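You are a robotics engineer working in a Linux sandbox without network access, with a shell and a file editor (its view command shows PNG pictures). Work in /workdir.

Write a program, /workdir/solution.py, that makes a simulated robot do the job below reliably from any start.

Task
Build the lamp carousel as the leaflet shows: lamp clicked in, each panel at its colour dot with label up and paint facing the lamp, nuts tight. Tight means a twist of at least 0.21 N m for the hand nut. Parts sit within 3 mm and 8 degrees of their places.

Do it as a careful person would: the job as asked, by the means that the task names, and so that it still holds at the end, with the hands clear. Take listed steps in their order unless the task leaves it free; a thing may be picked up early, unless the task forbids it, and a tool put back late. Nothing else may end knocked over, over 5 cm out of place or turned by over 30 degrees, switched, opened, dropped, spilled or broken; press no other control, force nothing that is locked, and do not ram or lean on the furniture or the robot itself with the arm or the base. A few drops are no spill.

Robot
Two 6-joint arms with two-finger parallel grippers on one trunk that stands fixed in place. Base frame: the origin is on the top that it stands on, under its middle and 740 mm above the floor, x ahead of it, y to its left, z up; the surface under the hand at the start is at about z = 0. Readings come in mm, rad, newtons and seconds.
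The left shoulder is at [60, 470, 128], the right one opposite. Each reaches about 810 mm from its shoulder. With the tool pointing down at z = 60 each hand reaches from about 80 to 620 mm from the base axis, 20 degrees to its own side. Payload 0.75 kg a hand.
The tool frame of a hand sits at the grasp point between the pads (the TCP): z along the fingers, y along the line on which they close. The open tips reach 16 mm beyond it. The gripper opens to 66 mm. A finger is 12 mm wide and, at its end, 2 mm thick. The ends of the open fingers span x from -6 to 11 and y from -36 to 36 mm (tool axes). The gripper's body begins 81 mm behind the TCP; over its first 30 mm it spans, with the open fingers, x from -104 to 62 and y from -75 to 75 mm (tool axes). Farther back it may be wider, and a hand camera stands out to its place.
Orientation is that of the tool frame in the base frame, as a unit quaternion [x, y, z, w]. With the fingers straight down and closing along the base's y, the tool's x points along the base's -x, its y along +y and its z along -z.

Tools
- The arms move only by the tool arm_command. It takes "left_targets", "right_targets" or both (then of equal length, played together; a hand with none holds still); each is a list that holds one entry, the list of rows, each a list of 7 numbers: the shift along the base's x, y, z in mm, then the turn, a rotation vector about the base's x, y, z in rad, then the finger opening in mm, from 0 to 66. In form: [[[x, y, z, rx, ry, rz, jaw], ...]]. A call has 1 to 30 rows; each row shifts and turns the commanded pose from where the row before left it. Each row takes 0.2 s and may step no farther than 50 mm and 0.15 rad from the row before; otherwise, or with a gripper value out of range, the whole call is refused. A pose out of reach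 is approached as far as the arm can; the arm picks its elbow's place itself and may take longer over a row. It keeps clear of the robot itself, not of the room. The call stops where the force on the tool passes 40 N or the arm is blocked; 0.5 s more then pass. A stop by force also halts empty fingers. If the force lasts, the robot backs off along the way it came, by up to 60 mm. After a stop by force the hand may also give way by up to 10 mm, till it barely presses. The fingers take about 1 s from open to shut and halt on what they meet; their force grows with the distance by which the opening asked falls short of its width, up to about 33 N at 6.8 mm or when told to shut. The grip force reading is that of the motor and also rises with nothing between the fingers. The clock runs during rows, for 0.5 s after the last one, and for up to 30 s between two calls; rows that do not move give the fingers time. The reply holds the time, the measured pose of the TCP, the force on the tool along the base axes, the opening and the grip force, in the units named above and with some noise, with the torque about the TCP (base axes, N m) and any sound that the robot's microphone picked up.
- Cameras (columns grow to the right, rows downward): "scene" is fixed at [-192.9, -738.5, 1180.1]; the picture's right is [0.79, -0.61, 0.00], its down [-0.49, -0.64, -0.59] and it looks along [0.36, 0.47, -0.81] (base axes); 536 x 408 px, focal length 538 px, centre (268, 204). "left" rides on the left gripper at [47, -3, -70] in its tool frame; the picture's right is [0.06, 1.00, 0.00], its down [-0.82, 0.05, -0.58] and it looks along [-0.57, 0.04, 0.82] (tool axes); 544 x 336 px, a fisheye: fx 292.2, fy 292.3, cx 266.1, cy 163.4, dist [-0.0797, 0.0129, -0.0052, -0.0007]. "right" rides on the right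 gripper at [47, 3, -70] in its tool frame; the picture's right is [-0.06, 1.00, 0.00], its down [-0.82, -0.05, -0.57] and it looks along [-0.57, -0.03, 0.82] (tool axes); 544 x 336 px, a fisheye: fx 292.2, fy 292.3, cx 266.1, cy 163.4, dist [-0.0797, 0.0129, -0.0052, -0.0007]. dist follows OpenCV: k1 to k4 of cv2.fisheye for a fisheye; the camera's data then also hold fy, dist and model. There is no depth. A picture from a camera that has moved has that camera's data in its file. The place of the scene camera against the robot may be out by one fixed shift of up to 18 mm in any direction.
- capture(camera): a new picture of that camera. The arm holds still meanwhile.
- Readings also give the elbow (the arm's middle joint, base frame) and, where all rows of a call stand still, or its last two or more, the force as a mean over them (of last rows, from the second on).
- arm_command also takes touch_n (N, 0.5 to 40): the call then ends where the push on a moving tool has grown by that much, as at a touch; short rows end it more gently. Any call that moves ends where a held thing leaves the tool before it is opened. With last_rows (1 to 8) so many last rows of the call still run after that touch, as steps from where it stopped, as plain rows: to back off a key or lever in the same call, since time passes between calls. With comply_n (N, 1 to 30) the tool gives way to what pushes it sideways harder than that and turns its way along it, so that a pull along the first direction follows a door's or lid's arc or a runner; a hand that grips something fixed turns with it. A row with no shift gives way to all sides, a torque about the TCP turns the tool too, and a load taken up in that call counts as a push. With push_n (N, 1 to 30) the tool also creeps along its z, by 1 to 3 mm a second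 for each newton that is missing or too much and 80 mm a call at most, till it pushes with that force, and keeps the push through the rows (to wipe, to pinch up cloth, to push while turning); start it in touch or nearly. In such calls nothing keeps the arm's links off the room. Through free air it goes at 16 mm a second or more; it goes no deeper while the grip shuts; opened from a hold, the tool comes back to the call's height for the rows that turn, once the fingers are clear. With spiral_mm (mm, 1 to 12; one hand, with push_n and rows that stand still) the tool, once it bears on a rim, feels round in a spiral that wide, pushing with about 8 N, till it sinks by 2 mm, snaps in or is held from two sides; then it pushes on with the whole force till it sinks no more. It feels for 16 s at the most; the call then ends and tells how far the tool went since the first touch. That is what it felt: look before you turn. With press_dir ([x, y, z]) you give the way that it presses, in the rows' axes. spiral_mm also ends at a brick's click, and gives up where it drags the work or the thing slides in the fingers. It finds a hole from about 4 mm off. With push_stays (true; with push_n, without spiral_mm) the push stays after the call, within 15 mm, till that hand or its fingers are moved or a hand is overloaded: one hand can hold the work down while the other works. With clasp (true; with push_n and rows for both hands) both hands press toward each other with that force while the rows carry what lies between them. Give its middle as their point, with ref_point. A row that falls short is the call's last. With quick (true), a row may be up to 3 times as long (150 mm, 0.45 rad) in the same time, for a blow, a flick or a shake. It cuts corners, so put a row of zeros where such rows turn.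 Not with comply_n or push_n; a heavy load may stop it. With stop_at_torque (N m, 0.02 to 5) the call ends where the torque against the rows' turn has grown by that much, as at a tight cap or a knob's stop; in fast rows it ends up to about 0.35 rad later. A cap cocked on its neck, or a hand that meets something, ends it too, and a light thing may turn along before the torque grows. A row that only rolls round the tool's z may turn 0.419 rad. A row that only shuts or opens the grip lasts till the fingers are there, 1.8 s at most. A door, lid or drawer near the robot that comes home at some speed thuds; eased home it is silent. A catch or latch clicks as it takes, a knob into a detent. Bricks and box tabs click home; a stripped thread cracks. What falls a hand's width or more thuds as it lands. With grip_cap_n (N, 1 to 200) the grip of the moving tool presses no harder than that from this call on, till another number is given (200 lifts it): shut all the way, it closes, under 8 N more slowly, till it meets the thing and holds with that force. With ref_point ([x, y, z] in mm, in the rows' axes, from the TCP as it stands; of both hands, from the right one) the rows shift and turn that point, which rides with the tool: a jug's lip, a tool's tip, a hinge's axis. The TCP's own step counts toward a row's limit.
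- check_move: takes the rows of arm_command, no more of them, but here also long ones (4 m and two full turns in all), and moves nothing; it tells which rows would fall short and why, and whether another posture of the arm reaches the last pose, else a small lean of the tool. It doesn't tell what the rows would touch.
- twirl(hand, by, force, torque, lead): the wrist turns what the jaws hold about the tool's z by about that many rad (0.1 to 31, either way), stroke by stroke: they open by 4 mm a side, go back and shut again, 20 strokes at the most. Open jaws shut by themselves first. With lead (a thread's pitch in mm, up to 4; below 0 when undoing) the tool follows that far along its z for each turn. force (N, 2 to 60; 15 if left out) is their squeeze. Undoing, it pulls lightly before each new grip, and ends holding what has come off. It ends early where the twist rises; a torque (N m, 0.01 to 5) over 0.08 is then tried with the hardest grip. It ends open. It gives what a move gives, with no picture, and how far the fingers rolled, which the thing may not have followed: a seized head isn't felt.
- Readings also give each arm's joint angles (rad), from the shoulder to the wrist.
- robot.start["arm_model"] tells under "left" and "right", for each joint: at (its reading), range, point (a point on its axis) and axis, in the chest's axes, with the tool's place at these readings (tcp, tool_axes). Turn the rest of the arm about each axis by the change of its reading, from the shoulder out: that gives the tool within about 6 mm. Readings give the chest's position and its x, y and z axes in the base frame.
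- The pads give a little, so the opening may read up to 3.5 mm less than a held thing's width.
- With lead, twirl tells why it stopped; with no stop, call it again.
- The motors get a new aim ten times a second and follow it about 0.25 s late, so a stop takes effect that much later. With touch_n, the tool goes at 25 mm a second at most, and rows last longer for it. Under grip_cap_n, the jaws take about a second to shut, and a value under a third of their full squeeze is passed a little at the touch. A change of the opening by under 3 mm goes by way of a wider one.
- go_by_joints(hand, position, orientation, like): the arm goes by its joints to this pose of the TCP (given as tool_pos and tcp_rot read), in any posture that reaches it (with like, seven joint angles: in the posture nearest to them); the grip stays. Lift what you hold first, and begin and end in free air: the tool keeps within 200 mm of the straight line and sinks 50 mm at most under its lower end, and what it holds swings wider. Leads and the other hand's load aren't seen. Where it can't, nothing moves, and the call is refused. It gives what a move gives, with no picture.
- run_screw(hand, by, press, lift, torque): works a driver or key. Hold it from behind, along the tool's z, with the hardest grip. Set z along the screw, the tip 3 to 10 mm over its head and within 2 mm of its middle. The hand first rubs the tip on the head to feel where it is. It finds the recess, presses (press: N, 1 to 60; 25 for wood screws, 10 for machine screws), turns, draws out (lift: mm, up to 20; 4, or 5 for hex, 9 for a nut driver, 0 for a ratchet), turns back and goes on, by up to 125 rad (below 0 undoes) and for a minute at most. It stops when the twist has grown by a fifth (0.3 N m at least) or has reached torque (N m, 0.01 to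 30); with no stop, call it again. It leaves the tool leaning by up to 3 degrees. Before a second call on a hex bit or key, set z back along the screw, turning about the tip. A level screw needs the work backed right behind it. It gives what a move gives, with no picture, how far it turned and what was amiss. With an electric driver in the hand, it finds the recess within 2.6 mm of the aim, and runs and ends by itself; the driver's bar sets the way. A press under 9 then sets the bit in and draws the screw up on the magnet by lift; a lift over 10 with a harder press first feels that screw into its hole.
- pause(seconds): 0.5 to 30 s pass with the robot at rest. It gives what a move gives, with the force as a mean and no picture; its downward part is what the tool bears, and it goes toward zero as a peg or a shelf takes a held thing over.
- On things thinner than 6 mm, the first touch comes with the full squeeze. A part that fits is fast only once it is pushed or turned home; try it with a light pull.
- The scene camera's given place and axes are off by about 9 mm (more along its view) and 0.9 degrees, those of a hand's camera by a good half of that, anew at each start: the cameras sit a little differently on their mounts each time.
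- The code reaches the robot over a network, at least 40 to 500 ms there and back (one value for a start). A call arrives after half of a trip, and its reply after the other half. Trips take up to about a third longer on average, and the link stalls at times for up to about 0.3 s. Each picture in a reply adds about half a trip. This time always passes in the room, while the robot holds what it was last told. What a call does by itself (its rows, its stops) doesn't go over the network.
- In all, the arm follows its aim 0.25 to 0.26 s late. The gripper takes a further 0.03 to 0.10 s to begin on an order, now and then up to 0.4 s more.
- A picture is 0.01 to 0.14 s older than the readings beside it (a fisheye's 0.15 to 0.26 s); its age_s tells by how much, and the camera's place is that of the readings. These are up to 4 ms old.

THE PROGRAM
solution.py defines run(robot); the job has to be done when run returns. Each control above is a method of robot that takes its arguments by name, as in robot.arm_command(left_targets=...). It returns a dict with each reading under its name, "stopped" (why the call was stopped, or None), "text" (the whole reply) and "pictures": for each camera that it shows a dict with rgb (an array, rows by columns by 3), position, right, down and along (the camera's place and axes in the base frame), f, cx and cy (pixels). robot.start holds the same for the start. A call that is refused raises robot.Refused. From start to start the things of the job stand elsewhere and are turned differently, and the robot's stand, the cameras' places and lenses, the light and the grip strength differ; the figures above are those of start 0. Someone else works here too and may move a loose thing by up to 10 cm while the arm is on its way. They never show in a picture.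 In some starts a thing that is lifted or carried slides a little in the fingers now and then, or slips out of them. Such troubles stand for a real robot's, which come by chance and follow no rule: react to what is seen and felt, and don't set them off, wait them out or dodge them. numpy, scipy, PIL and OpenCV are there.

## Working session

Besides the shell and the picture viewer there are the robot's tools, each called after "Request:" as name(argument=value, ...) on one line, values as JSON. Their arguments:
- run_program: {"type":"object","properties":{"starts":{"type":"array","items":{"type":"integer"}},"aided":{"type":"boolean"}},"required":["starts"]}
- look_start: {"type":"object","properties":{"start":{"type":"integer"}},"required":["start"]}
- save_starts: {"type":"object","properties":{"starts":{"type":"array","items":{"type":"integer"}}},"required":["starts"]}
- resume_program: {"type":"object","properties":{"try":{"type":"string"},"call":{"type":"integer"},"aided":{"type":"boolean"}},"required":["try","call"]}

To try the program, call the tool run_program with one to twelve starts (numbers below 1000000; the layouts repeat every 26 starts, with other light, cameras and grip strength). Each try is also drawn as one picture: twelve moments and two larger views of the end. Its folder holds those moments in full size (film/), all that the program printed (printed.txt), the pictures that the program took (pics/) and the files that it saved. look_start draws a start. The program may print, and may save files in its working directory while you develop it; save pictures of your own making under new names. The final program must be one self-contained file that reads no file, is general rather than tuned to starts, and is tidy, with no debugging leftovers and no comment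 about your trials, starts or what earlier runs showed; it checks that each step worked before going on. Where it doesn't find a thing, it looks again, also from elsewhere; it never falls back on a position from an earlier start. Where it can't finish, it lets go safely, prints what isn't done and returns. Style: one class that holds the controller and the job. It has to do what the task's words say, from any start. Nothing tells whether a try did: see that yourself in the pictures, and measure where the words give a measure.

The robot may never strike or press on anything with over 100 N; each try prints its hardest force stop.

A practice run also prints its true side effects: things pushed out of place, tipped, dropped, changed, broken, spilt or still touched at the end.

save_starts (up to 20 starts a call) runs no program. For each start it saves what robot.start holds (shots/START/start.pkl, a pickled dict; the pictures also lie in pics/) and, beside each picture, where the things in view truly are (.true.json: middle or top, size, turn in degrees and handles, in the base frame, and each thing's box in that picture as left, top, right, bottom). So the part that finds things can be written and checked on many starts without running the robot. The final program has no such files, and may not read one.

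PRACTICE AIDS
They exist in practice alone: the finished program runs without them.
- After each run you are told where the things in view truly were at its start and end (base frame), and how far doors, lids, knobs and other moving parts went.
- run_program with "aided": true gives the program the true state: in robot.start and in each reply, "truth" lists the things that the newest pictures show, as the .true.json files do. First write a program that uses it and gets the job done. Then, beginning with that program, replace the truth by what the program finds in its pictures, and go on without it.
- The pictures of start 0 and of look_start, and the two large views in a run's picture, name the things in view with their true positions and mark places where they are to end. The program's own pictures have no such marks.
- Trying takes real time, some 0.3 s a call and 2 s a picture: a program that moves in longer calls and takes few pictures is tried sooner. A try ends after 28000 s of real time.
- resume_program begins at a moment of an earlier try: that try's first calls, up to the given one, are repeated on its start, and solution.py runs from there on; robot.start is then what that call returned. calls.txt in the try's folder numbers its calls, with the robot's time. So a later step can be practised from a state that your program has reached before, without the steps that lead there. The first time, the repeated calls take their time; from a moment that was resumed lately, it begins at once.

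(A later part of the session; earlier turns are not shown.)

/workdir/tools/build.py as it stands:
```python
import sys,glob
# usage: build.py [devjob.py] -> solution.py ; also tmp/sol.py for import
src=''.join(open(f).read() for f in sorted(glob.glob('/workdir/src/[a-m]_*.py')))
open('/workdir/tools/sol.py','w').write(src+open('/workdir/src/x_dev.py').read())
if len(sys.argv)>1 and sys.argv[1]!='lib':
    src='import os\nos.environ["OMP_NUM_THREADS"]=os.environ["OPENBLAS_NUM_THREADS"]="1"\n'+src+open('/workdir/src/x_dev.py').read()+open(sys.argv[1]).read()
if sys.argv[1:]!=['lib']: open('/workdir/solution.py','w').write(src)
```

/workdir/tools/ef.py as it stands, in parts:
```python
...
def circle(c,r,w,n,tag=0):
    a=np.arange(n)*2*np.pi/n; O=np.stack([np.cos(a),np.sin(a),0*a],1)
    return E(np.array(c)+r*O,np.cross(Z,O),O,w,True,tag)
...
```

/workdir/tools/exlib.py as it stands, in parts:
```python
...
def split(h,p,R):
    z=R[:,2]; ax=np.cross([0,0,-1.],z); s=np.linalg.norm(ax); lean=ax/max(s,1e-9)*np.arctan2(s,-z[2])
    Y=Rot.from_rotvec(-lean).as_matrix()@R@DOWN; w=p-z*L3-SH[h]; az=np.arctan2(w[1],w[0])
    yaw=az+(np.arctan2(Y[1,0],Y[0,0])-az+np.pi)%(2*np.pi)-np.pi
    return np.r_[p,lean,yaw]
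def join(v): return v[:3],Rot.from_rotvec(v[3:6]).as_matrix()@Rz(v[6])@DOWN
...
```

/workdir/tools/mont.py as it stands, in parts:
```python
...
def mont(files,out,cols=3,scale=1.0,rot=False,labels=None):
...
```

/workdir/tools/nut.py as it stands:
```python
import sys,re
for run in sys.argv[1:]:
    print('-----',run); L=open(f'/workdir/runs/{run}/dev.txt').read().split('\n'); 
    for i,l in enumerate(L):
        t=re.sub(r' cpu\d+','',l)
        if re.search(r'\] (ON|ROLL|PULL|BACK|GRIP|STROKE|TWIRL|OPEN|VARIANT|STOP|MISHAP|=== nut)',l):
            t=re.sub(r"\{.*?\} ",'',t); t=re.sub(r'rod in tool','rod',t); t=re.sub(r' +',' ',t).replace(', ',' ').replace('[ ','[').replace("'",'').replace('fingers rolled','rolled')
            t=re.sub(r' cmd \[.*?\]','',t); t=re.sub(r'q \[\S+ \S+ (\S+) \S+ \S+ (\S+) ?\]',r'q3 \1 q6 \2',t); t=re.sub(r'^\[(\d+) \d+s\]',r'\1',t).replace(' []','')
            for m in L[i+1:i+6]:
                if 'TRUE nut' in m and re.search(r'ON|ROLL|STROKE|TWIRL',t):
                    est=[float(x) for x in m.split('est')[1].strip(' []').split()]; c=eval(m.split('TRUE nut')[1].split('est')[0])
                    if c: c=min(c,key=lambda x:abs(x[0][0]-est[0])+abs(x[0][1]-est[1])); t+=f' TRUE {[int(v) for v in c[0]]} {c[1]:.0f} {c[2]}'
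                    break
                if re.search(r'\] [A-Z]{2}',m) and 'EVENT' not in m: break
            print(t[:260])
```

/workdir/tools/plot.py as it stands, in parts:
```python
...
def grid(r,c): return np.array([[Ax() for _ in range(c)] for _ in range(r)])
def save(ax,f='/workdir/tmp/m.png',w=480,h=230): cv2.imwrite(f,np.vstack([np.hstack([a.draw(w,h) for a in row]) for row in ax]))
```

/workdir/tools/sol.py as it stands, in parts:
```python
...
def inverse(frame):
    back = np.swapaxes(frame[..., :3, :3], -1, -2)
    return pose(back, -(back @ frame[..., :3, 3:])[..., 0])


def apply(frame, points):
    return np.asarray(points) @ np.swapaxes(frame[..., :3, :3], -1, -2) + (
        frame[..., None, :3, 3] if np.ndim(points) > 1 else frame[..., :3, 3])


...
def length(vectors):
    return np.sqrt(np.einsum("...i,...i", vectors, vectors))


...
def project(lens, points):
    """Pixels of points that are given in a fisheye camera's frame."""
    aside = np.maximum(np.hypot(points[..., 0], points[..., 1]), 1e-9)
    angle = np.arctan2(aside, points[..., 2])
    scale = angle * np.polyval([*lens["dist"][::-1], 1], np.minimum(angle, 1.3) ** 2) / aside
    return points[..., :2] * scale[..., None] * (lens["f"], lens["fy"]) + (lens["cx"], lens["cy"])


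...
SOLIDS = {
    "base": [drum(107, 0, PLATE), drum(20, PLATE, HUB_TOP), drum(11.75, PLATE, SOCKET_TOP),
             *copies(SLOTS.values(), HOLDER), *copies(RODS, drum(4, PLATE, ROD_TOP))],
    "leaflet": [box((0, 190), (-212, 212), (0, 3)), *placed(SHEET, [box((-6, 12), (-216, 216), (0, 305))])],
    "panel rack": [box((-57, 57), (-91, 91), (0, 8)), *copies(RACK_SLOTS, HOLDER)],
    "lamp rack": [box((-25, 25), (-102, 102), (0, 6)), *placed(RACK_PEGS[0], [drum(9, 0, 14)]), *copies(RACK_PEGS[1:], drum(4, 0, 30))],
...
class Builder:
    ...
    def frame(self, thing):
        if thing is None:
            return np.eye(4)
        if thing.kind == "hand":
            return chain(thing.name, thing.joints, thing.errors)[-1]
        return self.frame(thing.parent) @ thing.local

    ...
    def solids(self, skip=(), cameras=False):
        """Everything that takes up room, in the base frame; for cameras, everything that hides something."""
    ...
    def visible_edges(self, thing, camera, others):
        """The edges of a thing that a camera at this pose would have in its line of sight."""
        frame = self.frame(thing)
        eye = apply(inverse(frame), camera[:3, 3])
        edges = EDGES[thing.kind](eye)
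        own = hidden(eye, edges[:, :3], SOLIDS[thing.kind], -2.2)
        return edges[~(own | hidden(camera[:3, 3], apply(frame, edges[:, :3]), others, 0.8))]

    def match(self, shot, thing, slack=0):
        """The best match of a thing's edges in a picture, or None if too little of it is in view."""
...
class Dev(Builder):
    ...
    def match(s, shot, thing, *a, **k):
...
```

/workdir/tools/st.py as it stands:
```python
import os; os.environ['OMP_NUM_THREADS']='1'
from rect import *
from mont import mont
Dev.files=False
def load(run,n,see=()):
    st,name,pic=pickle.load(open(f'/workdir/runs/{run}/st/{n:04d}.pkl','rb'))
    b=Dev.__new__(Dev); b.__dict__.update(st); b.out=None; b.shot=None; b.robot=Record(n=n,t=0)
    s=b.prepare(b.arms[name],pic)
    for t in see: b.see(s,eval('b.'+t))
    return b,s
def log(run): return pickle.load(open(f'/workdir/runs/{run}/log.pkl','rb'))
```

```bash
cd /workdir; python3 - <<'E'
import glob,os,pickle,time,numpy as np
t0=None
for d in sorted(glob.glob('runs/020*')):
    L=pickle.load(open(d+'/log.pkl','rb')); T={n:r.get('time_s',0) for n,_,_,r in L}
    fs=sorted(glob.glob(d+'/st/*.pkl')); P=[(int(f[-8:-4]),os.path.getmtime(f)) for f in fs if int(f[-8:-4])]
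    t0=t0 or P[0][1]
    print(d,len(P),' '.join(f'{n}:{(m-t0)/60:.1f}m/{T[n]:.0f}s' for n,m in P[::len(P)//9]+P[-1:]))
E
python3 tools/nut.py 020_start40 020_start29 020_start27 020_start26| grep -v "GRIP\|BACK\|OPEN" | sed 's/\["[a-z]* joints allow[^"]*"\]\?//; s/ tcp \[[^]]*\]//' | cut -c1-200
```

```text
runs/020_start26 179 6:0.0m/0s 63:4.0m/0s 123:8.0m/0s 186:12.2m/0s 236:16.9m/0s 355:29.5m/0s 401:34.1m/0s 444:37.0m/0s 488:40.0m/0s 532:42.8m/0s 549:43.9m/0s
runs/020_start27 167 6:0.6m/0s 50:3.5m/0s 95:5.6m/0s 143:9.1m/0s 210:12.6m/0s 267:15.0m/0s 372:21.8m/0s 432:26.3m/0s 488:33.8m/0s 532:36.7m/0s 548:37.5m/0s
runs/020_start29 106 6:0.6m/0s 37:2.7m/0s 73:4.6m/0s 111:6.8m/0s 147:8.9m/0s 190:11.1m/0s 222:16.8m/0s 253:19.2m/0s 280:22.0m/0s 308:23.9m/0s 326:25.2m/0s
runs/020_start40 113 6:-0.0m/0s 40:2.5m/0s 81:4.8m/0s 124:7.4m/0s 160:9.4m/0s 188:11.1m/0s 220:12.7m/0s 245:14.4m/0s 278:24.1m/0s 363:32.7m/0s 371:35.3m/0s
runs/020_start41 113 6:-0.1m/0s 37:2.3m/0s 74:4.0m/0s 120:6.2m/0s 167:8.7m/0s 212:10.6m/0s 254:12.9m/0s 295:15.2m/0s 378:23.6m/0s 416:27.2m/0s 424:30.6m/0s
runs/020_start44 101 6:-0.0m/0s 36:2.4m/0s 68:4.1m/0s 100:5.8m/0s 137:8.1m/0s 177:10.4m/0s 207:14.0m/0s 245:15.9m/0s 333:24.8m/0s 359:37.0m/0s 360:37.1m/0s
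----- 020_start40
164 === nut right merit 0.041 lean 8 final
174 VARIANT 0
199 ON rod [4.1 0.4 10. ] F [3.2 5.1 1.7] T -0.05 w 26.3 q3 1.03 q6 0.19 
200 ON rod [3.9 0.9 10. ] F [1.8 4.9 0.6] T -0.01 w 26.3 q3 1.04 q6 0.19  TRUE [369, -7, 162] -53 7
202 TWIRL 1 rod [6.7 -0.1 9.1] F [3.0 4.0 1.2] T 0.03 w 41.8 q3 1.05 q6 1.18 [heard: thud rolled: 0.995 strokes: 1] TRUE [457, 87, 8] -81 0
204 TWIRL 3.1 rod [6.3 0.8 9.4] F [2.0 2.4 0.5] T 0.05 w 0.0 q3 1.05 q6 1.18 [rolled: 0.0 strokes: 0 stopped: the jaws are shut and hold nothing] TRUE [457, 87, 8] -81 0
209 === nut right merit 0.268 lean 0 final
220 VARIANT 1
237 ON rod [0.9 -0.5 8.9] F [0.1 1.8 4.2] T -0.03 w 26.8 q3 1.66 q6 -0.3 
238 ON rod [0.9 -0.5 9. ] F [0.7 1.6 3.4] T -0.05 w 26.8 q3 1.66 q6 -0.3  TRUE [457, 87, 8] -81 0
240 ROLL rod [-0.1 0.1 8.6] F [0.6 -0.9 5.4] T 0.08 w 26.7 q3 1.67 q6 2.19  TRUE [457, 87, 8] -81 0
242 PULL rod [0. 0.1 8.7] F [-1.5 -2.1 -4.9] T -0.01 w 26.7 q3 1.66 q6 2.19 
244 TWIRL 1 rod [-1.6 -1.4 8.6] F [0.5 -0.1 1.5] T 0.05 w 41.7 q3 1.66 q6 2.1 [rolled: 0.995 strokes: 2] TRUE [457, 87, 8] -81 0
246 TWIRL 3.1 rod [-0.7 0.5 6.8] F [-0.2 -1.6 -0.6] T 0.0 w 41.5 q3 1.67 q6 2.02 [rolled: 3.107 strokes: 3] TRUE [457, 87, 8] -81 0
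248 TWIRL 10 rod [0.8 1.6 3.3] F [0.1 -1.7 -0.4] T -0.02 w 41.4 q3 1.68 q6 2.56 [rolled: 10.001 strokes: 4] TRUE [457, 87, 8] -81 0
250 TWIRL 31 rod [-0.1 -0.2 -0.4] F [-0.9 0.6 0.4] T 0.01 w 66.2 q3 1.68 q6 2.67 [rolled: 12.566 strokes: 5] TRUE [457, 87, 8] -81 0
252 TWIRL 31 rod [15.6 5.6 -1.9] F [0.9 0.4 0.2] T -0.01 w 66.2 q3 1.73 q6 2.4 [rolled: 11.729 strokes: 6] TRUE [457, 87, 8] -81 0
254 TWIRL 31 rod [20.7 0.3 -1.7] F [2.8 -2.2 -0.3] T 0.06 w 15.5 q3 1.74 q6 2.4 [rolled: 0.0 strokes: 0 stopped: the jaws are shut and hold nothing] TRUE [457, 87, 8] -81 0
259 === nut right merit 0.266 lean 0 final
274 VARIANT 2
289 ON rod [-1.1 0.5 11.4] F [2.5 5.6 0.2] T 0.01 w 26.4 q3 1.09 q6 -0.24 
291 ON rod [-1.4 0.4 11.4] F [1.2 3.7 0.5] T 0.01 w 26.2 q3 1.09 q6 -0.24  TRUE [457, 87, 8] -81 0
293 ROLL rod [0.9 -0. 11.8] F [1.6 3.5 -1.6] T 0.05 w 26.3 q3 1.09 q6 2.25  TRUE [457, 87, 8] -81 0
295 PULL rod [0.9 -0. 11.9] F [-1.1 -6.3 -7.7] T 0.06 w 26.3 q3 1.08 q6 2.26 
303 STROKE rod [0.8 -0.5 9. ] F [0.8 -2.5 4.6] T 0.06 w 26.6 q3 1.09 q6 2.25  TRUE [457, 87, 8] -81 0
312 STROKE rod [0.8 -0.6 10. ] F [1.2 1.4 -0.6] T 0.08 w 26.7 q3 1.09 q6 2.25 
320 STROKE rod [1. -0.5 8.6] F [1.3 0.4 0.9] T 0.08 w 26.8 q3 1.1 q6 2.26  TRUE [457, 87, 8] -81 0
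329 STROKE rod [-3.4 -1.1 8.3] F [-1.6 -2.9 -0.1] T 0.06 w 26.2 q3 1.09 q6 2.24 
337 STROKE rod [-1.3 -1. 8.4] F [1.1 1.6 -0.6] T 0.08 w 26.7 q3 1.1 q6 2.26  TRUE [457, 87, 8] -81 0
346 STROKE rod [-1.5 0.6 7.3] F [0.6 0.6 -0.8] T 0.07 w 26.6 q3 1.11 q6 2.26 
354 STROKE rod [-0.8 0.4 7.5] F [0.8 0.0 1.4] T 0.06 w 26.6 q3 1.1 q6 2.26  TRUE [457, 87, 8] -81 0
362 STOP the right arm stopped: stopped in row 20 (right hand): the torque grew by the amount asked; the commanded pose is now the measured one
362 STROKE rod [-0.6 -0.9 8.1] F [-0.5 -1.3 0.1] T -0.18 w 26.6 q3 1.11 q6 0.22  stopped in row 20 (right hand): the torque grew by the amount asked; the commanded pose is
364 TWIRL 1 rod [-1.6 3.7 0. ] F [-0.9 -1.0 -0.8] T 0.04 w 66.0 q3 1.14 q6 2.64 [rolled: 0.768 strokes: 3] TRUE [457, 87, 8] -81 0
366 TWIRL 3.1 rod [0.5 -1.6 3.4] F [-0.9 -2.8 -1.7] T -0.04 w 42.6 q3 1.11 q6 0.42 [rolled: 0.89 strokes: 2 stopped: the twist at the wrist rose to the torque asked for] TRUE [457, 87, 8] -81 0
----- 020_start29
165 === nut right merit 0.078 lean 4 relay
186 === nut left merit 0.128 lean 4 final
196 VARIANT 1
211 ON rod [1.4 0.7 10.2] F [2.9 -5.2 1.5] T 0.01 w 26.6 q3 0.83 q6 -0.34 
211 ON rod [1.4 0.7 10.2] F [2.9 -5.2 1.5] T 0.01 w 26.6 q3 0.83 q6 -0.34  TRUE [352, 23, 159] 72 0
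213 ROLL rod [3.6 -0. 9.6] F [-4.8 4.7 -2.9] T 0.06 w 26.3 q3 0.85 q6 2.15  TRUE [352, 23, 159] -76 0
215 PULL rod [3.7 0.1 9.7] F [1.4 -0.6 -5.2] T -0.07 w 26.2 q3 0.85 q6 2.15 
217 TWIRL 1 rod [3.6 -8.7 -22.7] F [0.7 -1.1 -1.0] T 0.03 w 65.8 q3 0.97 q6 3.05 [rolled: 0.785 strokes: 4] TRUE [352, 23, 159] -119 0
219 TWIRL 3.1 rod [3.8 -15.9 -49.1] F [0.7 -1.4 0.5] T -0.02 w 65.8 q3 1.02 q6 3.02 [rolled: 0.052 strokes: 3] TRUE [336, 18, 159] -104 0
221 TWIRL 10 rod [83.5 -27.8 -48.7] F [0.8 -1.8 0.5] T 0.0 w 65.8 q3 1.06 q6 1.84 [rolled: 0.122 strokes: 3 stopped: the twist at the wrist rose to the torque asked for] TRUE [266, -3, 159] -71 0
226 === nut right merit 0.235 lean 0 final
237 VARIANT 2
239 MISHAP the base isnt where it was
258 VARIANT 0
276 ON rod [-3.9 0.3 12.6] F [0.4 0.8 5.1] T 0.06 w 26.7 q3 1.8 q6 0.14 
277 ON rod [-3.7 0.1 12.6] F [1.6 2.4 5.2] T 0.03 w 26.7 q3 1.8 q6 0.14  TRUE [266, -3, 159] -71 0
279 TWIRL 1 rod [-3.3 3.3 12.3] F [0.6 -0.5 0.1] T 0.08 w 42.0 q3 1.8 q6 1.15 [heard: thud rolled: 0.995 strokes: 1] TRUE [266, -3, 159] -71 0
281 TWIRL 3.1 rod [-3.3 2.4 11.3] F [0.0 0.7 0.4] T -0.01 w 0.1 q3 1.81 q6 1.15 [rolled: 0.0 strokes: 0 stopped: the jaws are shut and hold nothing] TRUE [266, -3, 159] -71 0
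286 === nut right merit 0.271 lean 0 final
297 VARIANT 1
314 ON rod [0.7 0.3 13.3] F [1.2 3.4 6.3] T -0.03 w 26.6 q3 1.39 q6 0.09 
315 ON rod [0.6 0.4 13.3] F [2.6 4.5 5.7] T -0.07 w 26.6 q3 1.39 q6 0.09  TRUE [266, -3, 159] -71 0
317 ROLL rod [4.1 -4.2 13.5] F [-0.2 -2.1 3.7] T 0.07 w 26.6 q3 1.39 q6 2.57  TRUE [266, -3, 159] -71 0
319 PULL rod [3.7 -4.6 16.5] F [-4.2 -2.9 -1.6] T -0.07 w 26.6 q3 1.37 q6 2.57 
321 TWIRL 1 rod [7.3 0.9 11.8] F [0.1 -0.6 0.0] T -0.02 w 0.2 q3 1.39 q6 1.52 [heard: thud rolled: 0.0 strokes: 0 stopped: the grip shut on nothing] TRUE [266, -3, 159] -71 0
----- 020_start27
29 MISHAP the spacer isnt where it was
50 MISHAP the spacer isnt where it was
223 === nut left merit 0.075 lean 4 final
233 VARIANT 2
292 ON rod [-8.4 0.9 9.2] F [2.4 -5.3 2.1] T 0.03 w 26.2 q3 0.94 q6 -0.28 
293 ON rod [-8.4 0.6 9.3] F [2.6 -3.8 1.6] T 0.02 w 26.2 q3 0.94 q6 -0.29  TRUE [367, 37, 161] 29 2
295 ROLL rod [5.3 6.3 9.3] F [-1.0 0.8 -1.4] T 0.05 w 26.2 q3 0.95 q6 2.21  TRUE [365, 41, 161] -113 10
297 PULL rod [4.5 5.8 14.5] F [-1.8 3.3 -3.1] T 0.05 w 26.2 q3 0.93 q6 2.21 
306 STROKE rod [-1. -0.8 9.6] F [-2.9 4.2 0.7] T 0.02 w 23.7 q3 0.88 q6 2.22  TRUE [390, 32, 157] 118 5
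315 STROKE rod [0.4 0. 7.6] F [0.1 -1.1 -1.1] T 0.01 w 0.1 q3 0.89 q6 2.22 
322 STROKE rod [1. -2.7 9.1] F [2.6 -3.1 0.8] T 0.02 w 0.1 q3 0.88 q6 2.21  TRUE [458, 57, 14] -106 90
331 STROKE rod [0.9 0.8 8.6] F [2.1 -2.3 1.4] T 0.03 w 0.0 q3 0.9 q6 2.21 
339 STROKE rod [-0.5 -0.3 7.8] F [-0.5 -0.6 1.1] T 0.07 w 0.0 q3 0.89 q6 2.22  TRUE [458, 57, 14] -106 90
348 STROKE rod [0.3 1.6 6.8] F [0.4 0.5 -0.7] T 0.0 w 0.0 q3 0.9 q6 2.22 
356 STROKE rod [0.4 2.1 7.8] F [0.2 -0.4 0.0] T 0.04 w 0.0 q3 0.9 q6 2.21  TRUE [458, 57, 14] -106 90
365 STOP the left arm stopped: stopped in row 4 (left hand): the held thing left the tool; the commanded pose is now the measured one
365 STROKE rod [2.8 1.3 6.9] F [-1.2 0.9 -0.2] T -0.03 w 0.1 q3 0.92 q6 1.97  stopped in row 4 (left hand): the held thing left the tool; the commanded pose is now the measu
367 TWIRL 1 rod [2.7 1.3 7. ] F [-1.2 1.2 -0.4] T -0.01 w 0.1 q3 0.92 q6 1.97 [rolled: 0.0 strokes: 0 stopped: the jaws are shut and hold nothing] TRUE [458, 57, 14] -106 90
372 === nut right merit 0.148 lean 0 relay
391 MISHAP the nut hasnt stayed in place
410 === nut left merit 0.244 lean 0 final
425 VARIANT 0
439 ON rod [1.4 -1. 9.6] F [4.1 -3.4 6.1] T -0.1 w 26.8 q3 1.27 q6 0.51 
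440 ON rod [1.4 -1.1 9.6] F [3.2 -3.3 5.5] T -0.07 w 26.8 q3 1.27 q6 0.51  TRUE [458, 57, 14] -106 90
442 TWIRL 1 rod [0.9 -0.2 9.3] F [0.8 -0.6 0.3] T 0.02 w 42.0 q3 1.28 q6 1.5 [rolled: 0.995 strokes: 1] TRUE [458, 57, 14] -106 90
444 TWIRL 3.1 rod [-3.4 -0.2 9.6] F [-0.5 1.5 -0.8] T 0.0 w 42.5 q3 1.26 q6 2.51 [rolled: 3.107 strokes: 2] TRUE [458, 57, 14] -106 90
446 TWIRL 10 rod [3.7 -1.4 1.9] F [-0.4 1.6 0.0] T 0.1 w 65.8 q3 1.28 q6 -0.03 [rolled: 10.001 strokes: 5] TRUE [458, 57, 14] -106 90
448 TWIRL 31 rod [-0.2 0.5 -8.9] F [0.7 -0.4 0.8] T -0.06 w 66.2 q3 1.32 q6 1.11 [rolled: 5.986 strokes: 5 stopped: the twist at the wrist rose to the torque asked for] TRUE [458, 57, 14] -106 90
453 === nut right merit 0.072 lean 16 relay
474 === nut right merit 0.317 lean 0 final
483 VARIANT 1
485 MISHAP the base isnt where it was
504 VARIANT 2
528 ON rod [5.2 0.9 13.4] F [1.9 3.0 1.5] T -0.06 w 26.9 q3 1.42 q6 0.28 
529 ON rod [4.9 1.3 13.5] F [0.8 2.0 1.2] T -0.05 w 26.9 q3 1.43 q6 0.28  TRUE [221, 82, 155] 42 0
531 ROLL rod [-2.5 -5.3 13.5] F [2.0 3.0 1.1] T 0.03 w 26.9 q3 1.43 q6 2.76  TRUE [221, 82, 155] 42 0
533 PULL rod [-3.7 -6.1 18.9] F [-2.3 -3.9 -0.9] T 0.06 w 26.9 q3 1.41 q6 2.76 
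541 STOP the right arm stopped: stopped in row 9 (right hand): the held thing left the tool; the commanded pose is now the measured one
541 STROKE rod [1.5 -1.2 17.9] F [0.2 -1.2 1.8] T -0.01 w 0.0 q3 1.45 q6 -1.  stopped in row 9 (right hand): the held thing left the tool; the commanded pose is now the mea
543 TWIRL 1 rod [1.3 -0.1 18. ] F [0.0 0.3 1.3] T 0.02 w 0.0 q3 1.45 q6 -1. [rolled: 0.0 strokes: 0 stopped: the jaws are shut and hold nothing] TRUE [221, 82, 155] 42 0
----- 020_start26
170 === nut right merit 0.045 lean 8 final
180 VARIANT 1
198 ON rod [-2.3 -0.1 11.9] F [1.0 4.8 1.0] T -0.05 w 26.6 q3 0.83 q6 0.28  head pan tilt: [0.016 1.201]]
200 ON rod [-2.3 -0.2 12. ] F [1.0 3.6 0.7] T -0.06 w 26.6 q3 0.83 q6 0.28  head pan tilt: [0.016 1.201]] TRUE [-44, -100, 8] 111 0
202 ROLL rod [1.8 1.7 12.5] F [0.4 3.8 -0.5] T 0.06 w 26.5 q3 0.83 q6 2.78  head pan tilt: [0.016 1.201]] TRUE [-44, -100, 8] 111 0
204 PULL rod [1.8 1.6 12.5] F [-3.0 -5.7 -4.5] T 0.07 w 26.5 q3 0.82 q6 2.78  head pan tilt: [0.016 1.201]]
206 TWIRL 1 rod [-0.7 1.8 13.2] F [-0.3 -2.3 -0.2] T 0.04 w 41.2 q3 0.82 q6 1.66 [head pan tilt: [0.016 1.201] rolled: 0.995 strokes: 2] TRUE [-44, -100, 8] 111 0
208 TWIRL 3.1 rod [1.3 1.2 17. ] F [0.6 0.2 0.6] T 0.03 w 63.4 q3 0.8 q6 2.66 [head pan tilt: [0.016 1.201] rolled: 3.107 strokes: 3] TRUE [-44, -100, 8] 111 0
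210 TWIRL 10 rod [2.9 1.5 12.7] F [1.1 2.4 1.8] T 0.06 w 27.1 q3 0.83 q6 2.73 [head pan tilt: [0.016 1.201] rolled: 3.246 strokes: 5 stopped: the arm has no room for the strokes] TRUE [-44, -100, 8] 1
215 === nut right merit 0.212 lean 0 final
221 MISHAP the nut isnt where it was
239 === nut right merit 0.205 lean 0 final
248 VARIANT 2
271 ON rod [1.3 0.4 10.4] F [2.0 8.6 1.5] T 0.03 w 26.8 q3 0.91 q6 0.84  head pan tilt: [0.016 1.201]]
272 ON rod [1.4 0.4 10.3] F [1.2 6.9 1.6] T 0.01 w 26.8 q3 0.91 q6 0.84  head pan tilt: [0.016 1.201]] TRUE [-44, -100, 8] 111 0
274 ROLL rod [2.1 -0.9 10.6] F [0.5 0.6 -5.2] T 0.12 w 26.7 q3 0.92 q6 2.89  head pan tilt: [0.016 1.201]] TRUE [-44, -100, 8] 111 0
276 PULL rod [2.2 -0.8 10.6] F [0.7 -6.6 -9.6] T 0.03 w 26.7 q3 0.9 q6 2.89  head pan tilt: [0.016 1.201]]
283 STROKE rod [1. 1. 9.7] F [0.4 -9.3 0.1] T 0.04 w 26.5 q3 0.91 q6 1.32  head pan tilt: [0.016 1.201]] TRUE [-44, -100, 8] 111 0
289 STROKE rod [-1.2 3.4 8.7] F [-0.6 1.8 1.1] T 0.1 w 26.8 q3 0.92 q6 1.31  head pan tilt: [0.016 1.201]]
295 STROKE rod [-4.4 1.9 9.2] F [-0.9 -3.1 -0.9] T 0.09 w 26.6 q3 0.93 q6 1.33  head pan tilt: [0.016 1.201]] TRUE [-44, -100, 8] 111 0
302 STROKE rod [-4.4 0.9 6.3] F [-0.5 1.1 1.9] T 0.1 w 26.4 q3 0.94 q6 1.32  head pan tilt: [0.016 1.201]]
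308 STROKE rod [-6.7 -3.8 9. ] F [-2.0 -2.0 -0.2] T 0.12 w 26.4 q3 0.91 q6 1.32  head pan tilt: [0.016 1.201]] TRUE [-44, -100, 8] 111 0
315 STROKE rod [-0.8 1.3 5.5] F [0.4 -1.5 1.9] T 0.09 w 26.6 q3 0.92 q6 1.32  head pan tilt: [0.016 1.201]]
321 STROKE rod [-0.9 1.1 7.4] F [0.9 -3.4 0.9] T 0.05 w 26.5 q3 0.91 q6 1.33  head pan tilt: [0.016 1.201]] TRUE [-44, -100, 8] 111 0
328 STROKE rod [-1.2 0.2 7.8] F [-0.2 -9.3 -0.7] T 0.06 w 26.5 q3 0.88 q6 1.33  head pan tilt: [0.016 1.201]]
334 STROKE rod [-0.8 0.3 8.6] F [1.3 5.4 0.2] T 0.07 w 26.5 q3 0.88 q6 1.33  head pan tilt: [0.016 1.201]] TRUE [-44, -100, 8] 111 0
341 STROKE rod [-1.2 0.4 7. ] F [-0.7 3.4 -0.3] T 0.1 w 26.1 q3 0.89 q6 1.33  head pan tilt: [0.016 1.201]]
347 STROKE rod [-1.1 0.5 7.8] F [0.0 -2.5 -0.5] T 0.05 w 26.5 q3 0.9 q6 1.33  head pan tilt: [0.016 1.201]] TRUE [-44, -100, 8] 111 0
354 STOP the right arm stopped: stopped in row 12 (right hand): the torque grew by the amount asked; the commanded pose is now the measured one
354 STROKE rod [-1. -0.4 6. ] F [-0.3 -0.1 0.2] T -0.2 w 26.5 q3 0.9 q6 -0.32  head pan tilt: [0.016 1.201] stopped in row 12 (right hand): the torque grew by the amount as
356 TWIRL 1 rod [-3. -0.7 8.1] F [-0.4 -4.5 -1.6] T 0.05 w 66.2 q3 0.89 q6 0.66 [head pan tilt: [0.016 1.201] rolled: 0.995 strokes: 2] TRUE [-44, -100, 8] 111 0
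358 TWIRL 3.1 rod [-18.3 -0.7 11.3] F [0.4 -0.3 -1.8] T -0.07 w 41.2 q3 0.79 q6 2.01 [head pan tilt: [0.016 1.201] rolled: 1.239 strokes: 3 stopped: it turns too hard or the strokes slip at about 0.24
363 === nut right merit 0.297 lean 0 final
369 MISHAP the nut isnt where it was
387 === nut left merit 0.034 lean 32 relay
390 MISHAP the nut isnt where it was
408 === nut left merit 0.045 lean 24 relay
411 MISHAP the nut isnt where it was
447 === nut left merit 0.0 lean 0 final
447 MISHAP no grip brings the nut to its place
483 === nut left merit 0.04 lean 24 relay
486 MISHAP the nut isnt where it was
504 === nut left merit 0.044 lean 24 relay
507 MISHAP the nut isnt where it was
525 === nut left merit 0.033 lean 32 relay
528 MISHAP the nut isnt where it was
546 === nut left merit 0.041 lean 16 relay
549 MISHAP the nut isnt where it was
```

```bash
cd /workdir; cat > tools/seg.py <<'E'
import sys,re
run,a,b=sys.argv[1],int(sys.argv[2]),int(sys.argv[3]); skip=sys.argv[4] if len(sys.argv)>4 else 'NOTHING'
for l in open(f'/workdir/runs/{run}/dev.txt'):
    m=re.match(r'\[(\d+) ',l)
    if m and a<=int(m.group(1))<=b and not re.search(skip,l) and not re.search('sees (left|right)',l):
        t=re.sub(r'^\[(\d+) \d+s cpu\d+\]',r'\1',l.rstrip()); t=re.sub(r' +',' ',t).replace('[ ','[').replace(' ]',']').replace('. ',' ').replace('.]',']').replace(', ',' '); print(t[:170])
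E
python3 tools/seg.py 020_start27 223 262 'slide'; python3 tools/seg.py 020_start40 164 186 'slide'; cat tools/mont.py
```

```text
223 r sees base n155 sh0.76 sur0.5 [-0 -0.1 -0.1] [-0 -0 -0] sg [0.3 0.3 0.3] [0.1 0.1 0.1]
223 r sees ring n118 sh0.90 sur0.7 [0 0.2 0] [0.4 -0 0.1] sg [0.7 0.6 0.7] [0.6 1.1 0.9]
223 left [True] [0.01 0.18 0.02 0.42 -0.02 0.07]
223 TRUE ring [([290.0 -11.0 141.0] -91.0 0)] est [289.8 -11.6 138]
223 === nut left merit 0.075 lean 4 final
224 travel r [250 -370 290] q [0.47 -0.45 1.79 0.01 1.8 -0.02] miss [-1 -0.7 -1.2] [-0.2 -0.4 0.3]
225 jaw l 44.0 -> 44.0 0.0
226 travel l [80 -121 66] q [-1.55 0.93 0.62 0.02 1.53 -0.24] miss [0.7 -3.3 0.1] [-0.2 -0 -0.1]
227 l sees nut n64 sh0.93 sur7.7 [-2 1.9 0.3] [0 0.1 0.3] sg [1 1.1 0.9] [0.2 0.2 0.4]
231 jaw l 0.0 -> 26.2 21.0
233 l sees nut n48 sh0.76 sur9.0 [-0.2 -0.1 2.7] [-0.7 0.2 -0] sg [0.5 0.8 1] [0.7 0.7 1.7]
233 VARIANT 2
234 travel l [372 34 181] q [-0.96 0.65 0.75 0.02 1.7 -0.28] miss [1.9 -0.3 -2.8] [-0.2 0.1 -0.2]
235 l sees base n147 sh0.90 sur4.4 [0.7 -0.6 -1.5] [0.1 -0.1 0.1] sg [1 1 0.8] [0.2 0.2 0.2]
235 l sees nut n48 sh0.87 sur0.6 [-0.1 0.2 0.3] [-0.1 -0 -0] sg [0.3 0.4 0.5] [0.5 0.5 0.5]
236 travel r [448 -98 225] q [0.46 0.6 0.96 0.92 1.59 -1.57] miss [0.1 -1.4 1.1] [-0.1 0.2 0.1]
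237 r sees base n38 sh0.80 sur0.4 [-0.1 0.3 0.3] [0.1 0 0] sg [1.2 1.2 1.1] [0.2 0.2 0.2]
237 r sees nut n49 sh0.37 sur11.2 [-0.1 -0.2 -2.8] [-0.3 0 -0] sg [0.6 0.9 0.9] [0.5 0.4 0.4]
237 r sees nut n49 sh0.43 sur6.6 [2.6 -4.1 -2.2] [-4.9 -1.9 0] sg [0.6 0.9 0.9] [0.5 0.4 0.4]
238 travel r [439 -106 209] q [0.49 0.37 1.35 0.85 1.23 -1.46] miss [-1.3 -0.6 -0.4] [-0.1 0.2 0]
239 r sees base n75 sh0.72 sur0.8 [-0.7 0.4 0.1] [0 0 0] sg [1 1 0.9] [0.2 0.2 0.2]
239 r no view of nut
241 l sees base n150 sh0.87 sur1.5 [-0.2 0 -0.4] [0.1 0 -0] sg [0.5 0.5 0.5] [0.2 0.1 0.1]
241 l sees nut n48 sh0.80 sur0.4 [-0 0.1 0] [0 0.2 -0] sg [0.3 0.4 0.5] [0.5 0.4 0.4]
242 r sees base n76 sh0.73 sur0.5 [-0.2 0.3 0.1] [0 -0 -0] sg [0.5 0.6 0.5] [0.1 0.1 0.1]
242 r no view of nut
245 lower 0 [-0.09 -0.43 6.09 -0.41 0.08 0.23] [2.6 -4.1 5.6]
246 lower 0 [-0 -0.57 5.95 -0.65 0.01 0.23] [1.3 -4.0 7.5]
248 l sees base n141 sh0.90 sur0.8 [0.1 -0 -0.4] [0.1 -0 -0] sg [0.6 0.6 0.6] [0.2 0.1 0.1]
248 l sees nut n48 sh0.82 sur0.1 [-0 0 0] [0.1 0.1 -0.1] sg [0.4 0.7 0.8] [0.7 0.5 0.4]
249 r sees base n75 sh0.75 sur0.5 [-0.2 0.1 0.2] [-0 0 0] sg [0.4 0.5 0.4] [0.1 0.1 0.1]
249 r no view of nut
251 lower 0 [-0.16 -0.26 6.33 -0.61 0.21 0.28] [4.2 -4.7 6.9]
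252 lower 0 [-0.14 -0.37 6.29 -0.93 0.05 0.17] [1.3 -3.1 8.9]
254 travel r [423 -129 157] q [0.44 0.31 1.67 1.07 1.08 -1.75] miss [-2.1 -0.4 0.8] [-0.2 0.1 -0.1]
255 r sees base n171 sh0.80 sur2.3 [-0.2 0.5 -0.2] [-0.1 -0 -0.2] sg [0.9 0.9 0.9] [0.2 0.2 0.2]
255 r sees nut n26 sh0.26 sur8.5 [0.2 0 -3.1] [0.4 0.3 -0] sg [0.8 1 1.1] [0.8 0.5 0.4]
255 r sees nut n26 sh0.37 sur7.4 [1.1 -1.8 -8.3] [1 0.5 -0] sg [0.8 1 1.1] [0.8 0.5 0.4]
256 l sees base n143 sh0.87 sur0.2 [-0.1 -0 -0.1] [0 -0 0] sg [0.6 0.7 0.6] [0.2 0.2 0.1]
256 l sees nut n48 sh0.74 sur0.1 [0 -0.1 -0.1] [-0.2 0 -0] sg [0.4 0.8 0.9] [0.7 0.5 0.4]
257 r sees base n171 sh0.80 sur0.5 [-0.1 0.1 -0.1] [-0 -0 -0] sg [0.3 0.4 0.3] [0.1 0.1 0.1]
257 r sees nut n25 sh0.30 sur17.1 [0.5 -0.4 -2.9] [0.1 0.5 -0] sg [0.5 0.6 0.7] [0.5 0.4 0.3]
257 r sees nut n25 sh0.27 sur7.0 [0.2 -0.1 -8] [-1 -0.3 -0] sg [0.5 0.6 0.7] [0.5 0.4 0.3]
164 r sees base n98 sh0.87 sur0.5 [0.1 0 -0.1] [0 -0 -0] sg [0.2 0.2 0.2] [0.1 0.1 0.1]
164 r sees ring n127 sh0.87 sur1.1 [-0.5 -0.1 0.4] [0 -0.1 0.1] sg [0.6 0.6 0.6] [0.6 1.1 0.9]
164 left [True] [-0.45 -0.05 0.36 0 -0.11 0.13]
164 TRUE ring [([287.0 -61.0 141.0] -86.0 0)] est [283 -60.1 138.4]
164 === nut right merit 0.041 lean 8 final
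165 travel l [250 370 290] q [-0.48 -0.46 1.81 -0 1.76 0.05] miss [0.2 -1.2 1] [0.2 -0.1 0.1]
166 jaw r 44.0 -> 44.1 0.0
167 travel r [97 -172 66] q [1.46 -0.11 2.28 -0.02 0.81 0.14] miss [-0.9 0.6 0.7] [0.1 0 0.2]
168 r sees nut n64 sh0.49 sur1.9 [-0.3 0.3 -0.3] [-0 -0 0.9] sg [1.1 1.2 0.8] [0.2 0.2 0.7]
168 r sees nut n64 sh0.93 sur20.5 [-1 -0.4 1] [-0 0 12.9] sg [1.1 1.2 0.8] [0.2 0.2 0.7]
172 jaw r 0.0 -> 26.3 26.2
174 r sees nut n49 sh0.45 sur4.1 [-0.3 -0.8 1.5] [-0.6 0.2 1.6] sg [0.5 0.9 1] [0.7 0.7 1.8]
174 r sees nut n49 sh0.69 sur13.9 [-1.4 -2.9 3.2] [-5 2.5 5.6] sg [0.5 0.9 1] [0.7 0.7 1.8]
174 VARIANT 0
175 travel r [362 -8 183] q [1.01 0.53 0.98 -0.03 1.37 0.12] miss [1.7 -0.2 -0] [0.2 0.1 -0.1]
176 r sees base n27 sh0.93 sur0.8 [0.1 0 -0.5] [-0.1 0 -0.1] sg [1 1 0.9] [0.2 0.2 0.2]
176 r sees nut n47 sh0.57 sur2.9 [-0.1 -0.3 -0.1] [0.3 -0.1 -0.2] sg [0.4 0.4 0.5] [0.8 0.7 0.7]
176 r sees nut n47 sh0.67 sur3.9 [-0.9 -0.9 1.3] [1.2 -0.5 1.6] sg [0.4 0.4 0.5] [0.8 0.7 0.7]
177 travel l [438 147 208] q [-0.46 0.4 1.23 -0.66 1.45 1.56] miss [0.3 -0.3 -1.1] [0 0.3 -0.2]
178 l sees base n297 sh0.72 sur1.5 [0.8 -1.1 -0.3] [-0.1 -0.1 0.2] sg [1.3 1.2 1.2] [0.2 0.2 0.2]
178 l sees nut n51 sh0.11 sur1.7 [0.7 0.2 -0.7] [0.1 0.1 -0] sg [0.7 0.7 0.9] [0.7 0.6 0.6]
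178 l sees nut n51 sh0.49 sur13.9 [1.2 2.2 -7] [7.7 -4.3 0] sg [0.7 0.7 0.9] [0.7 0.6 0.6]
179 travel l [378 149 221] q [-0.49 0.02 1.81 -0.9 0.98 1.46] miss [0.1 -0 -0.3] [-0.1 -0.1 -0]
180 l sees base n176 sh0.80 sur1.8 [0.5 -0.8 -0.7] [0 -0.1 0] sg [1.3 1.1 1.1] [0.2 0.2 0.2]
180 l sees nut n34 sh0.33 sur8.7 [0.6 0.9 -2.6] [-0 -0.3 -0.3] sg [0.7 0.8 0.9] [0.7 0.6 0.6]
180 l sees nut n34 sh0.51 sur9.9 [-1.3 -1.2 -9.5] [-0.6 0.6 0.2] sg [0.7 0.8 0.9] [0.7 0.6 0.6]
182 r sees base n18 sh0.82 sur0.5 [-0.2 0 -0.3] [-0 0 -0.1] sg [0.5 0.6 0.8] [0.2 0.2 0.2]
182 r sees nut n51 sh0.15 sur5.7 [0.5 3 1.6] [-0.3 0.1 0.2] sg [0.6 1.4 0.9] [1.6 1 0.8]
182 r sees nut n51 sh0.62 sur12.8 [0.2 1 10.1] [1.8 -1.1 1.3] sg [0.6 1.4 0.9] [1.6 1 0.8]
183 l sees base n176 sh0.79 sur0.8 [-0 -0.4 -0.1] [0 0 -0] sg [0.4 0.6 0.5] [0.1 0.1 0.1]
183 l sees nut n33 sh0.38 sur11.4 [1.2 1.3 -2.7] [0.3 -0.5 -0.5] sg [0.7 0.8 0.9] [0.8 0.7 0.6]
183 l sees nut n33 sh0.50 sur9.1 [-0.6 -0.4 -9.1] [-1.2 1 0] sg [0.7 0.8 0.9] [0.8 0.7 0.6]
184 travel r [364 -7 183] q [1.01 0.55 0.95 -0.04 1.38 0.15] miss [0.7 0.9 2.2] [-0.1 0.1 0]
185 r sees base n21 sh0.92 sur0.1 [-0.1 -0 -0.1] [-0 0 0] sg [0.5 0.5 0.7] [0.2 0.2 0.1]
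185 r sees nut n52 sh0.30 sur28.5 [2.4 2.1 2.8] [-3.1 1.1 1.6] sg [0.6 1.4 0.9] [1.8 1.1 0.8]
185 r sees nut n52 sh0.64 sur9.6 [0.8 0.7 8.3] [1.1 -1.2 1.3] sg [0.6 1.4 0.9] [1.8 1.1 0.8]
186 l sees base n176 sh0.79 sur0.4 [-0.1 -0.2 0.1] [0 0 -0] sg [0.4 0.5 0.4] [0.1 0.1 0.1]
186 l sees nut n32 sh0.33 sur5.6 [1.1 1 -1.6] [0.2 -0.5 -0.4] sg [0.6 0.8 0.9] [0.8 0.7 0.7]
186 l sees nut n32 sh0.51 sur8.5 [-0.9 -0.8 -8.1] [-2.1 1.9 0.3] sg [0.6 0.8 0.9] [0.8 0.7 0.7]
import sys,cv2,numpy as np
def mont(files,out,cols=3,scale=1.0,rot=False,labels=None):
    ims=[cv2.imread(f) if isinstance(f,str) else f for f in files]
    if rot: ims=[cv2.rotate(i,cv2.ROTATE_180) for i in ims]
    ims=[cv2.resize(i,None,fx=scale,fy=scale,interpolation=cv2.INTER_CUBIC if scale>1 else cv2.INTER_AREA) for i in ims]
    h=max(i.shape[0] for i in ims); w=max(i.shape[1] for i in ims)
    rows=(len(ims)+cols-1)//cols
    M=np.zeros((rows*h,cols*w,3),np.uint8)
    for k,i in enumerate(ims):
        r,c=divmod(k,cols); M[r*h:r*h+i.shape[0],c*w:c*w+i.shape[1]]=i
        lab=labels[k] if labels else (files[k][-28:] if isinstance(files[k],str) else str(k))
        cv2.putText(M,lab,(c*w+4,r*h+14),cv2.FONT_HERSHEY_SIMPLEX,0.45,(0,0,0),3)
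        cv2.putText(M,lab,(c*w+4,r*h+14),cv2.FONT_HERSHEY_SIMPLEX,0.45,(0,255,255),1)
    cv2.imwrite(out,M)
if __name__=='__main__':
    out=sys.argv[1]; cols=int(sys.argv[2]); scale=float(sys.argv[3]); rot=sys.argv[4]=='1'
    mont(sys.argv[5:],out,cols,scale,rot)
```

```bash
cd /workdir; cat > tools/crop.py <<'E'
# crop.py out half scale cols kind run:n ... : crops round a thing (believed pose), with its believed edges
import sys; sys.path.insert(0,'/workdir/tools')
from st import *
Dev.quiet=True
def crop(run,n,kind,half,sc,gamma=0.7,draw=True):
    b,s=load(run,n); held=[a.held for a in b.arms.values() if a.held and a.held.kind==kind]
    c=held or [t for t in b.things if t.kind==kind or t.name==kind]
    cam=b.frame(s.arm.camera); mid=lambda t: project(s.lens,apply(inverse(cam)@b.frame(t),SOLIDS[t.kind][-1].frame[:3,3]))
    t=min(c,key=lambda t:length(mid(t)-(272,168))); u,v=np.clip(mid(t),half,(544-half,336-half)).astype(int)
    im=cv2.resize((255*(s.lens['rgb'][v-half:v+half,u-half:u+half,::-1]/255.)**gamma).astype(np.uint8),None,fx=sc,fy=sc,interpolation=cv2.INTER_CUBIC)
    if draw:
        e=b.visible_edges(t,cam,b.solids((t,s.arm),cameras=True))
        for p in project(s.lens,apply(inverse(cam)@b.frame(t),e[:,:3])): cv2.circle(im,tuple((((p-(u-half,v-half)+.5)*sc-.5)*16).round().astype(int)),20,(0,255,255),-1,cv2.LINE_AA,4)
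    return cv2.rotate(im,cv2.ROTATE_180)
if __name__=='__main__':
    half,sc,cols,kind=int(sys.argv[1]),float(sys.argv[2]),int(sys.argv[3]),sys.argv[4]; L=[]
    for a in sys.argv[5:]:
        if ':' in a: run,a=a.split(':'); run=run.replace('_','_start')
        L.append((run,int(a)))
    mont([crop(r,n,kind,half,sc) for r,n in L],'/workdir/tmp/m.png',cols,labels=[f'{r[-2:]}:{n}' for r,n in L])
E
python3 tools/build.py lib; python3 tools/crop.py 70 2.6 4 nut 020_27:227 233 237 255 020_40:168 174 178 180 020_44:185 020_41:265 312 413 2>&1 | tail -3; ls runs/020_start44/st runs/020_start41/st | tr '\n' ' ' | sed 's/.pkl//g'
```

```text
    st,name,pic=pickle.load(open(f'/workdir/runs/{run}/st/{n:04d}.pkl','rb'))
                            ~~~~^^^^^^^^^^^^^^^^^^^^^^^^^^^^^^^^^^^^^^^^^^^^
FileNotFoundError: [Errno 2] No such file or directory: '/workdir/runs/020_start44/st/0185.pkl'
runs/020_start41/st: 0000 0006 0008 0010 0012 0015 0017 0019 0021 0025 0031 0033 0035 0037 0039 0040 0050 0051 0054 0058 0065 0067 0069 0071 0073 0074 0084 0085 0088 0092 0098 0100 0102 0104 0106 0107 0119 0120 0123 0127 0133 0136 0138 0141 0142 0151 0152 0155 0156 0167 0170 0171 0181 0182 0186 0187 0196 0197 0201 0202 0211 0212 0215 0219 0225 0227 0233 0237 0244 0246 0248 0250 0253 0254 0257 0258 0266 0268 0272 0274 0277 0278 0284 0286 0293 0295 0297 0299 0301 0302 0305 0306 0314 0316 0327 0344 0361 0378 0386 0388 0391 0392 0397 0403 0405 0407 0409 0410 0414 0416 0418 0420 0423 0424  runs/020_start44/st: 0000 0006 0008 0010 0012 0015 0017 0019 0021 0025 0032 0034 0036 0038 0040 0041 0048 0049 0052 0056 0062 0064 0066 0068 0070 0071 0078 0079 0082 0086 0092 0094 0096 0098 0100 0101 0109 0110 0113 0117 0123 0125 0127 0129 0130 0137 0138 0141 0145 0147 0153 0156 0162 0167 0173 0175 0177 0180 0181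 0187 0189 0193 0195 0197 0200 0201 0205 0207 0213 0215 0221 0226 0232 0234 0236 0238 0239 0243 0245 0254 0271 0288 0305 0313 0315 0318 0319 0324 0330 0333 0335 0338 0339 0344 0346 0348 0350 0352 0354 0356 0359 0360 
```

```bash
cd /workdir; python3 tools/crop.py 70 2.6 4 nut 020_27:227 233 237 255 020_40:168 174 178 180 020_44:173 177 020_41:295 297 2>&1 | tail -3
```

```text
(no output)
```

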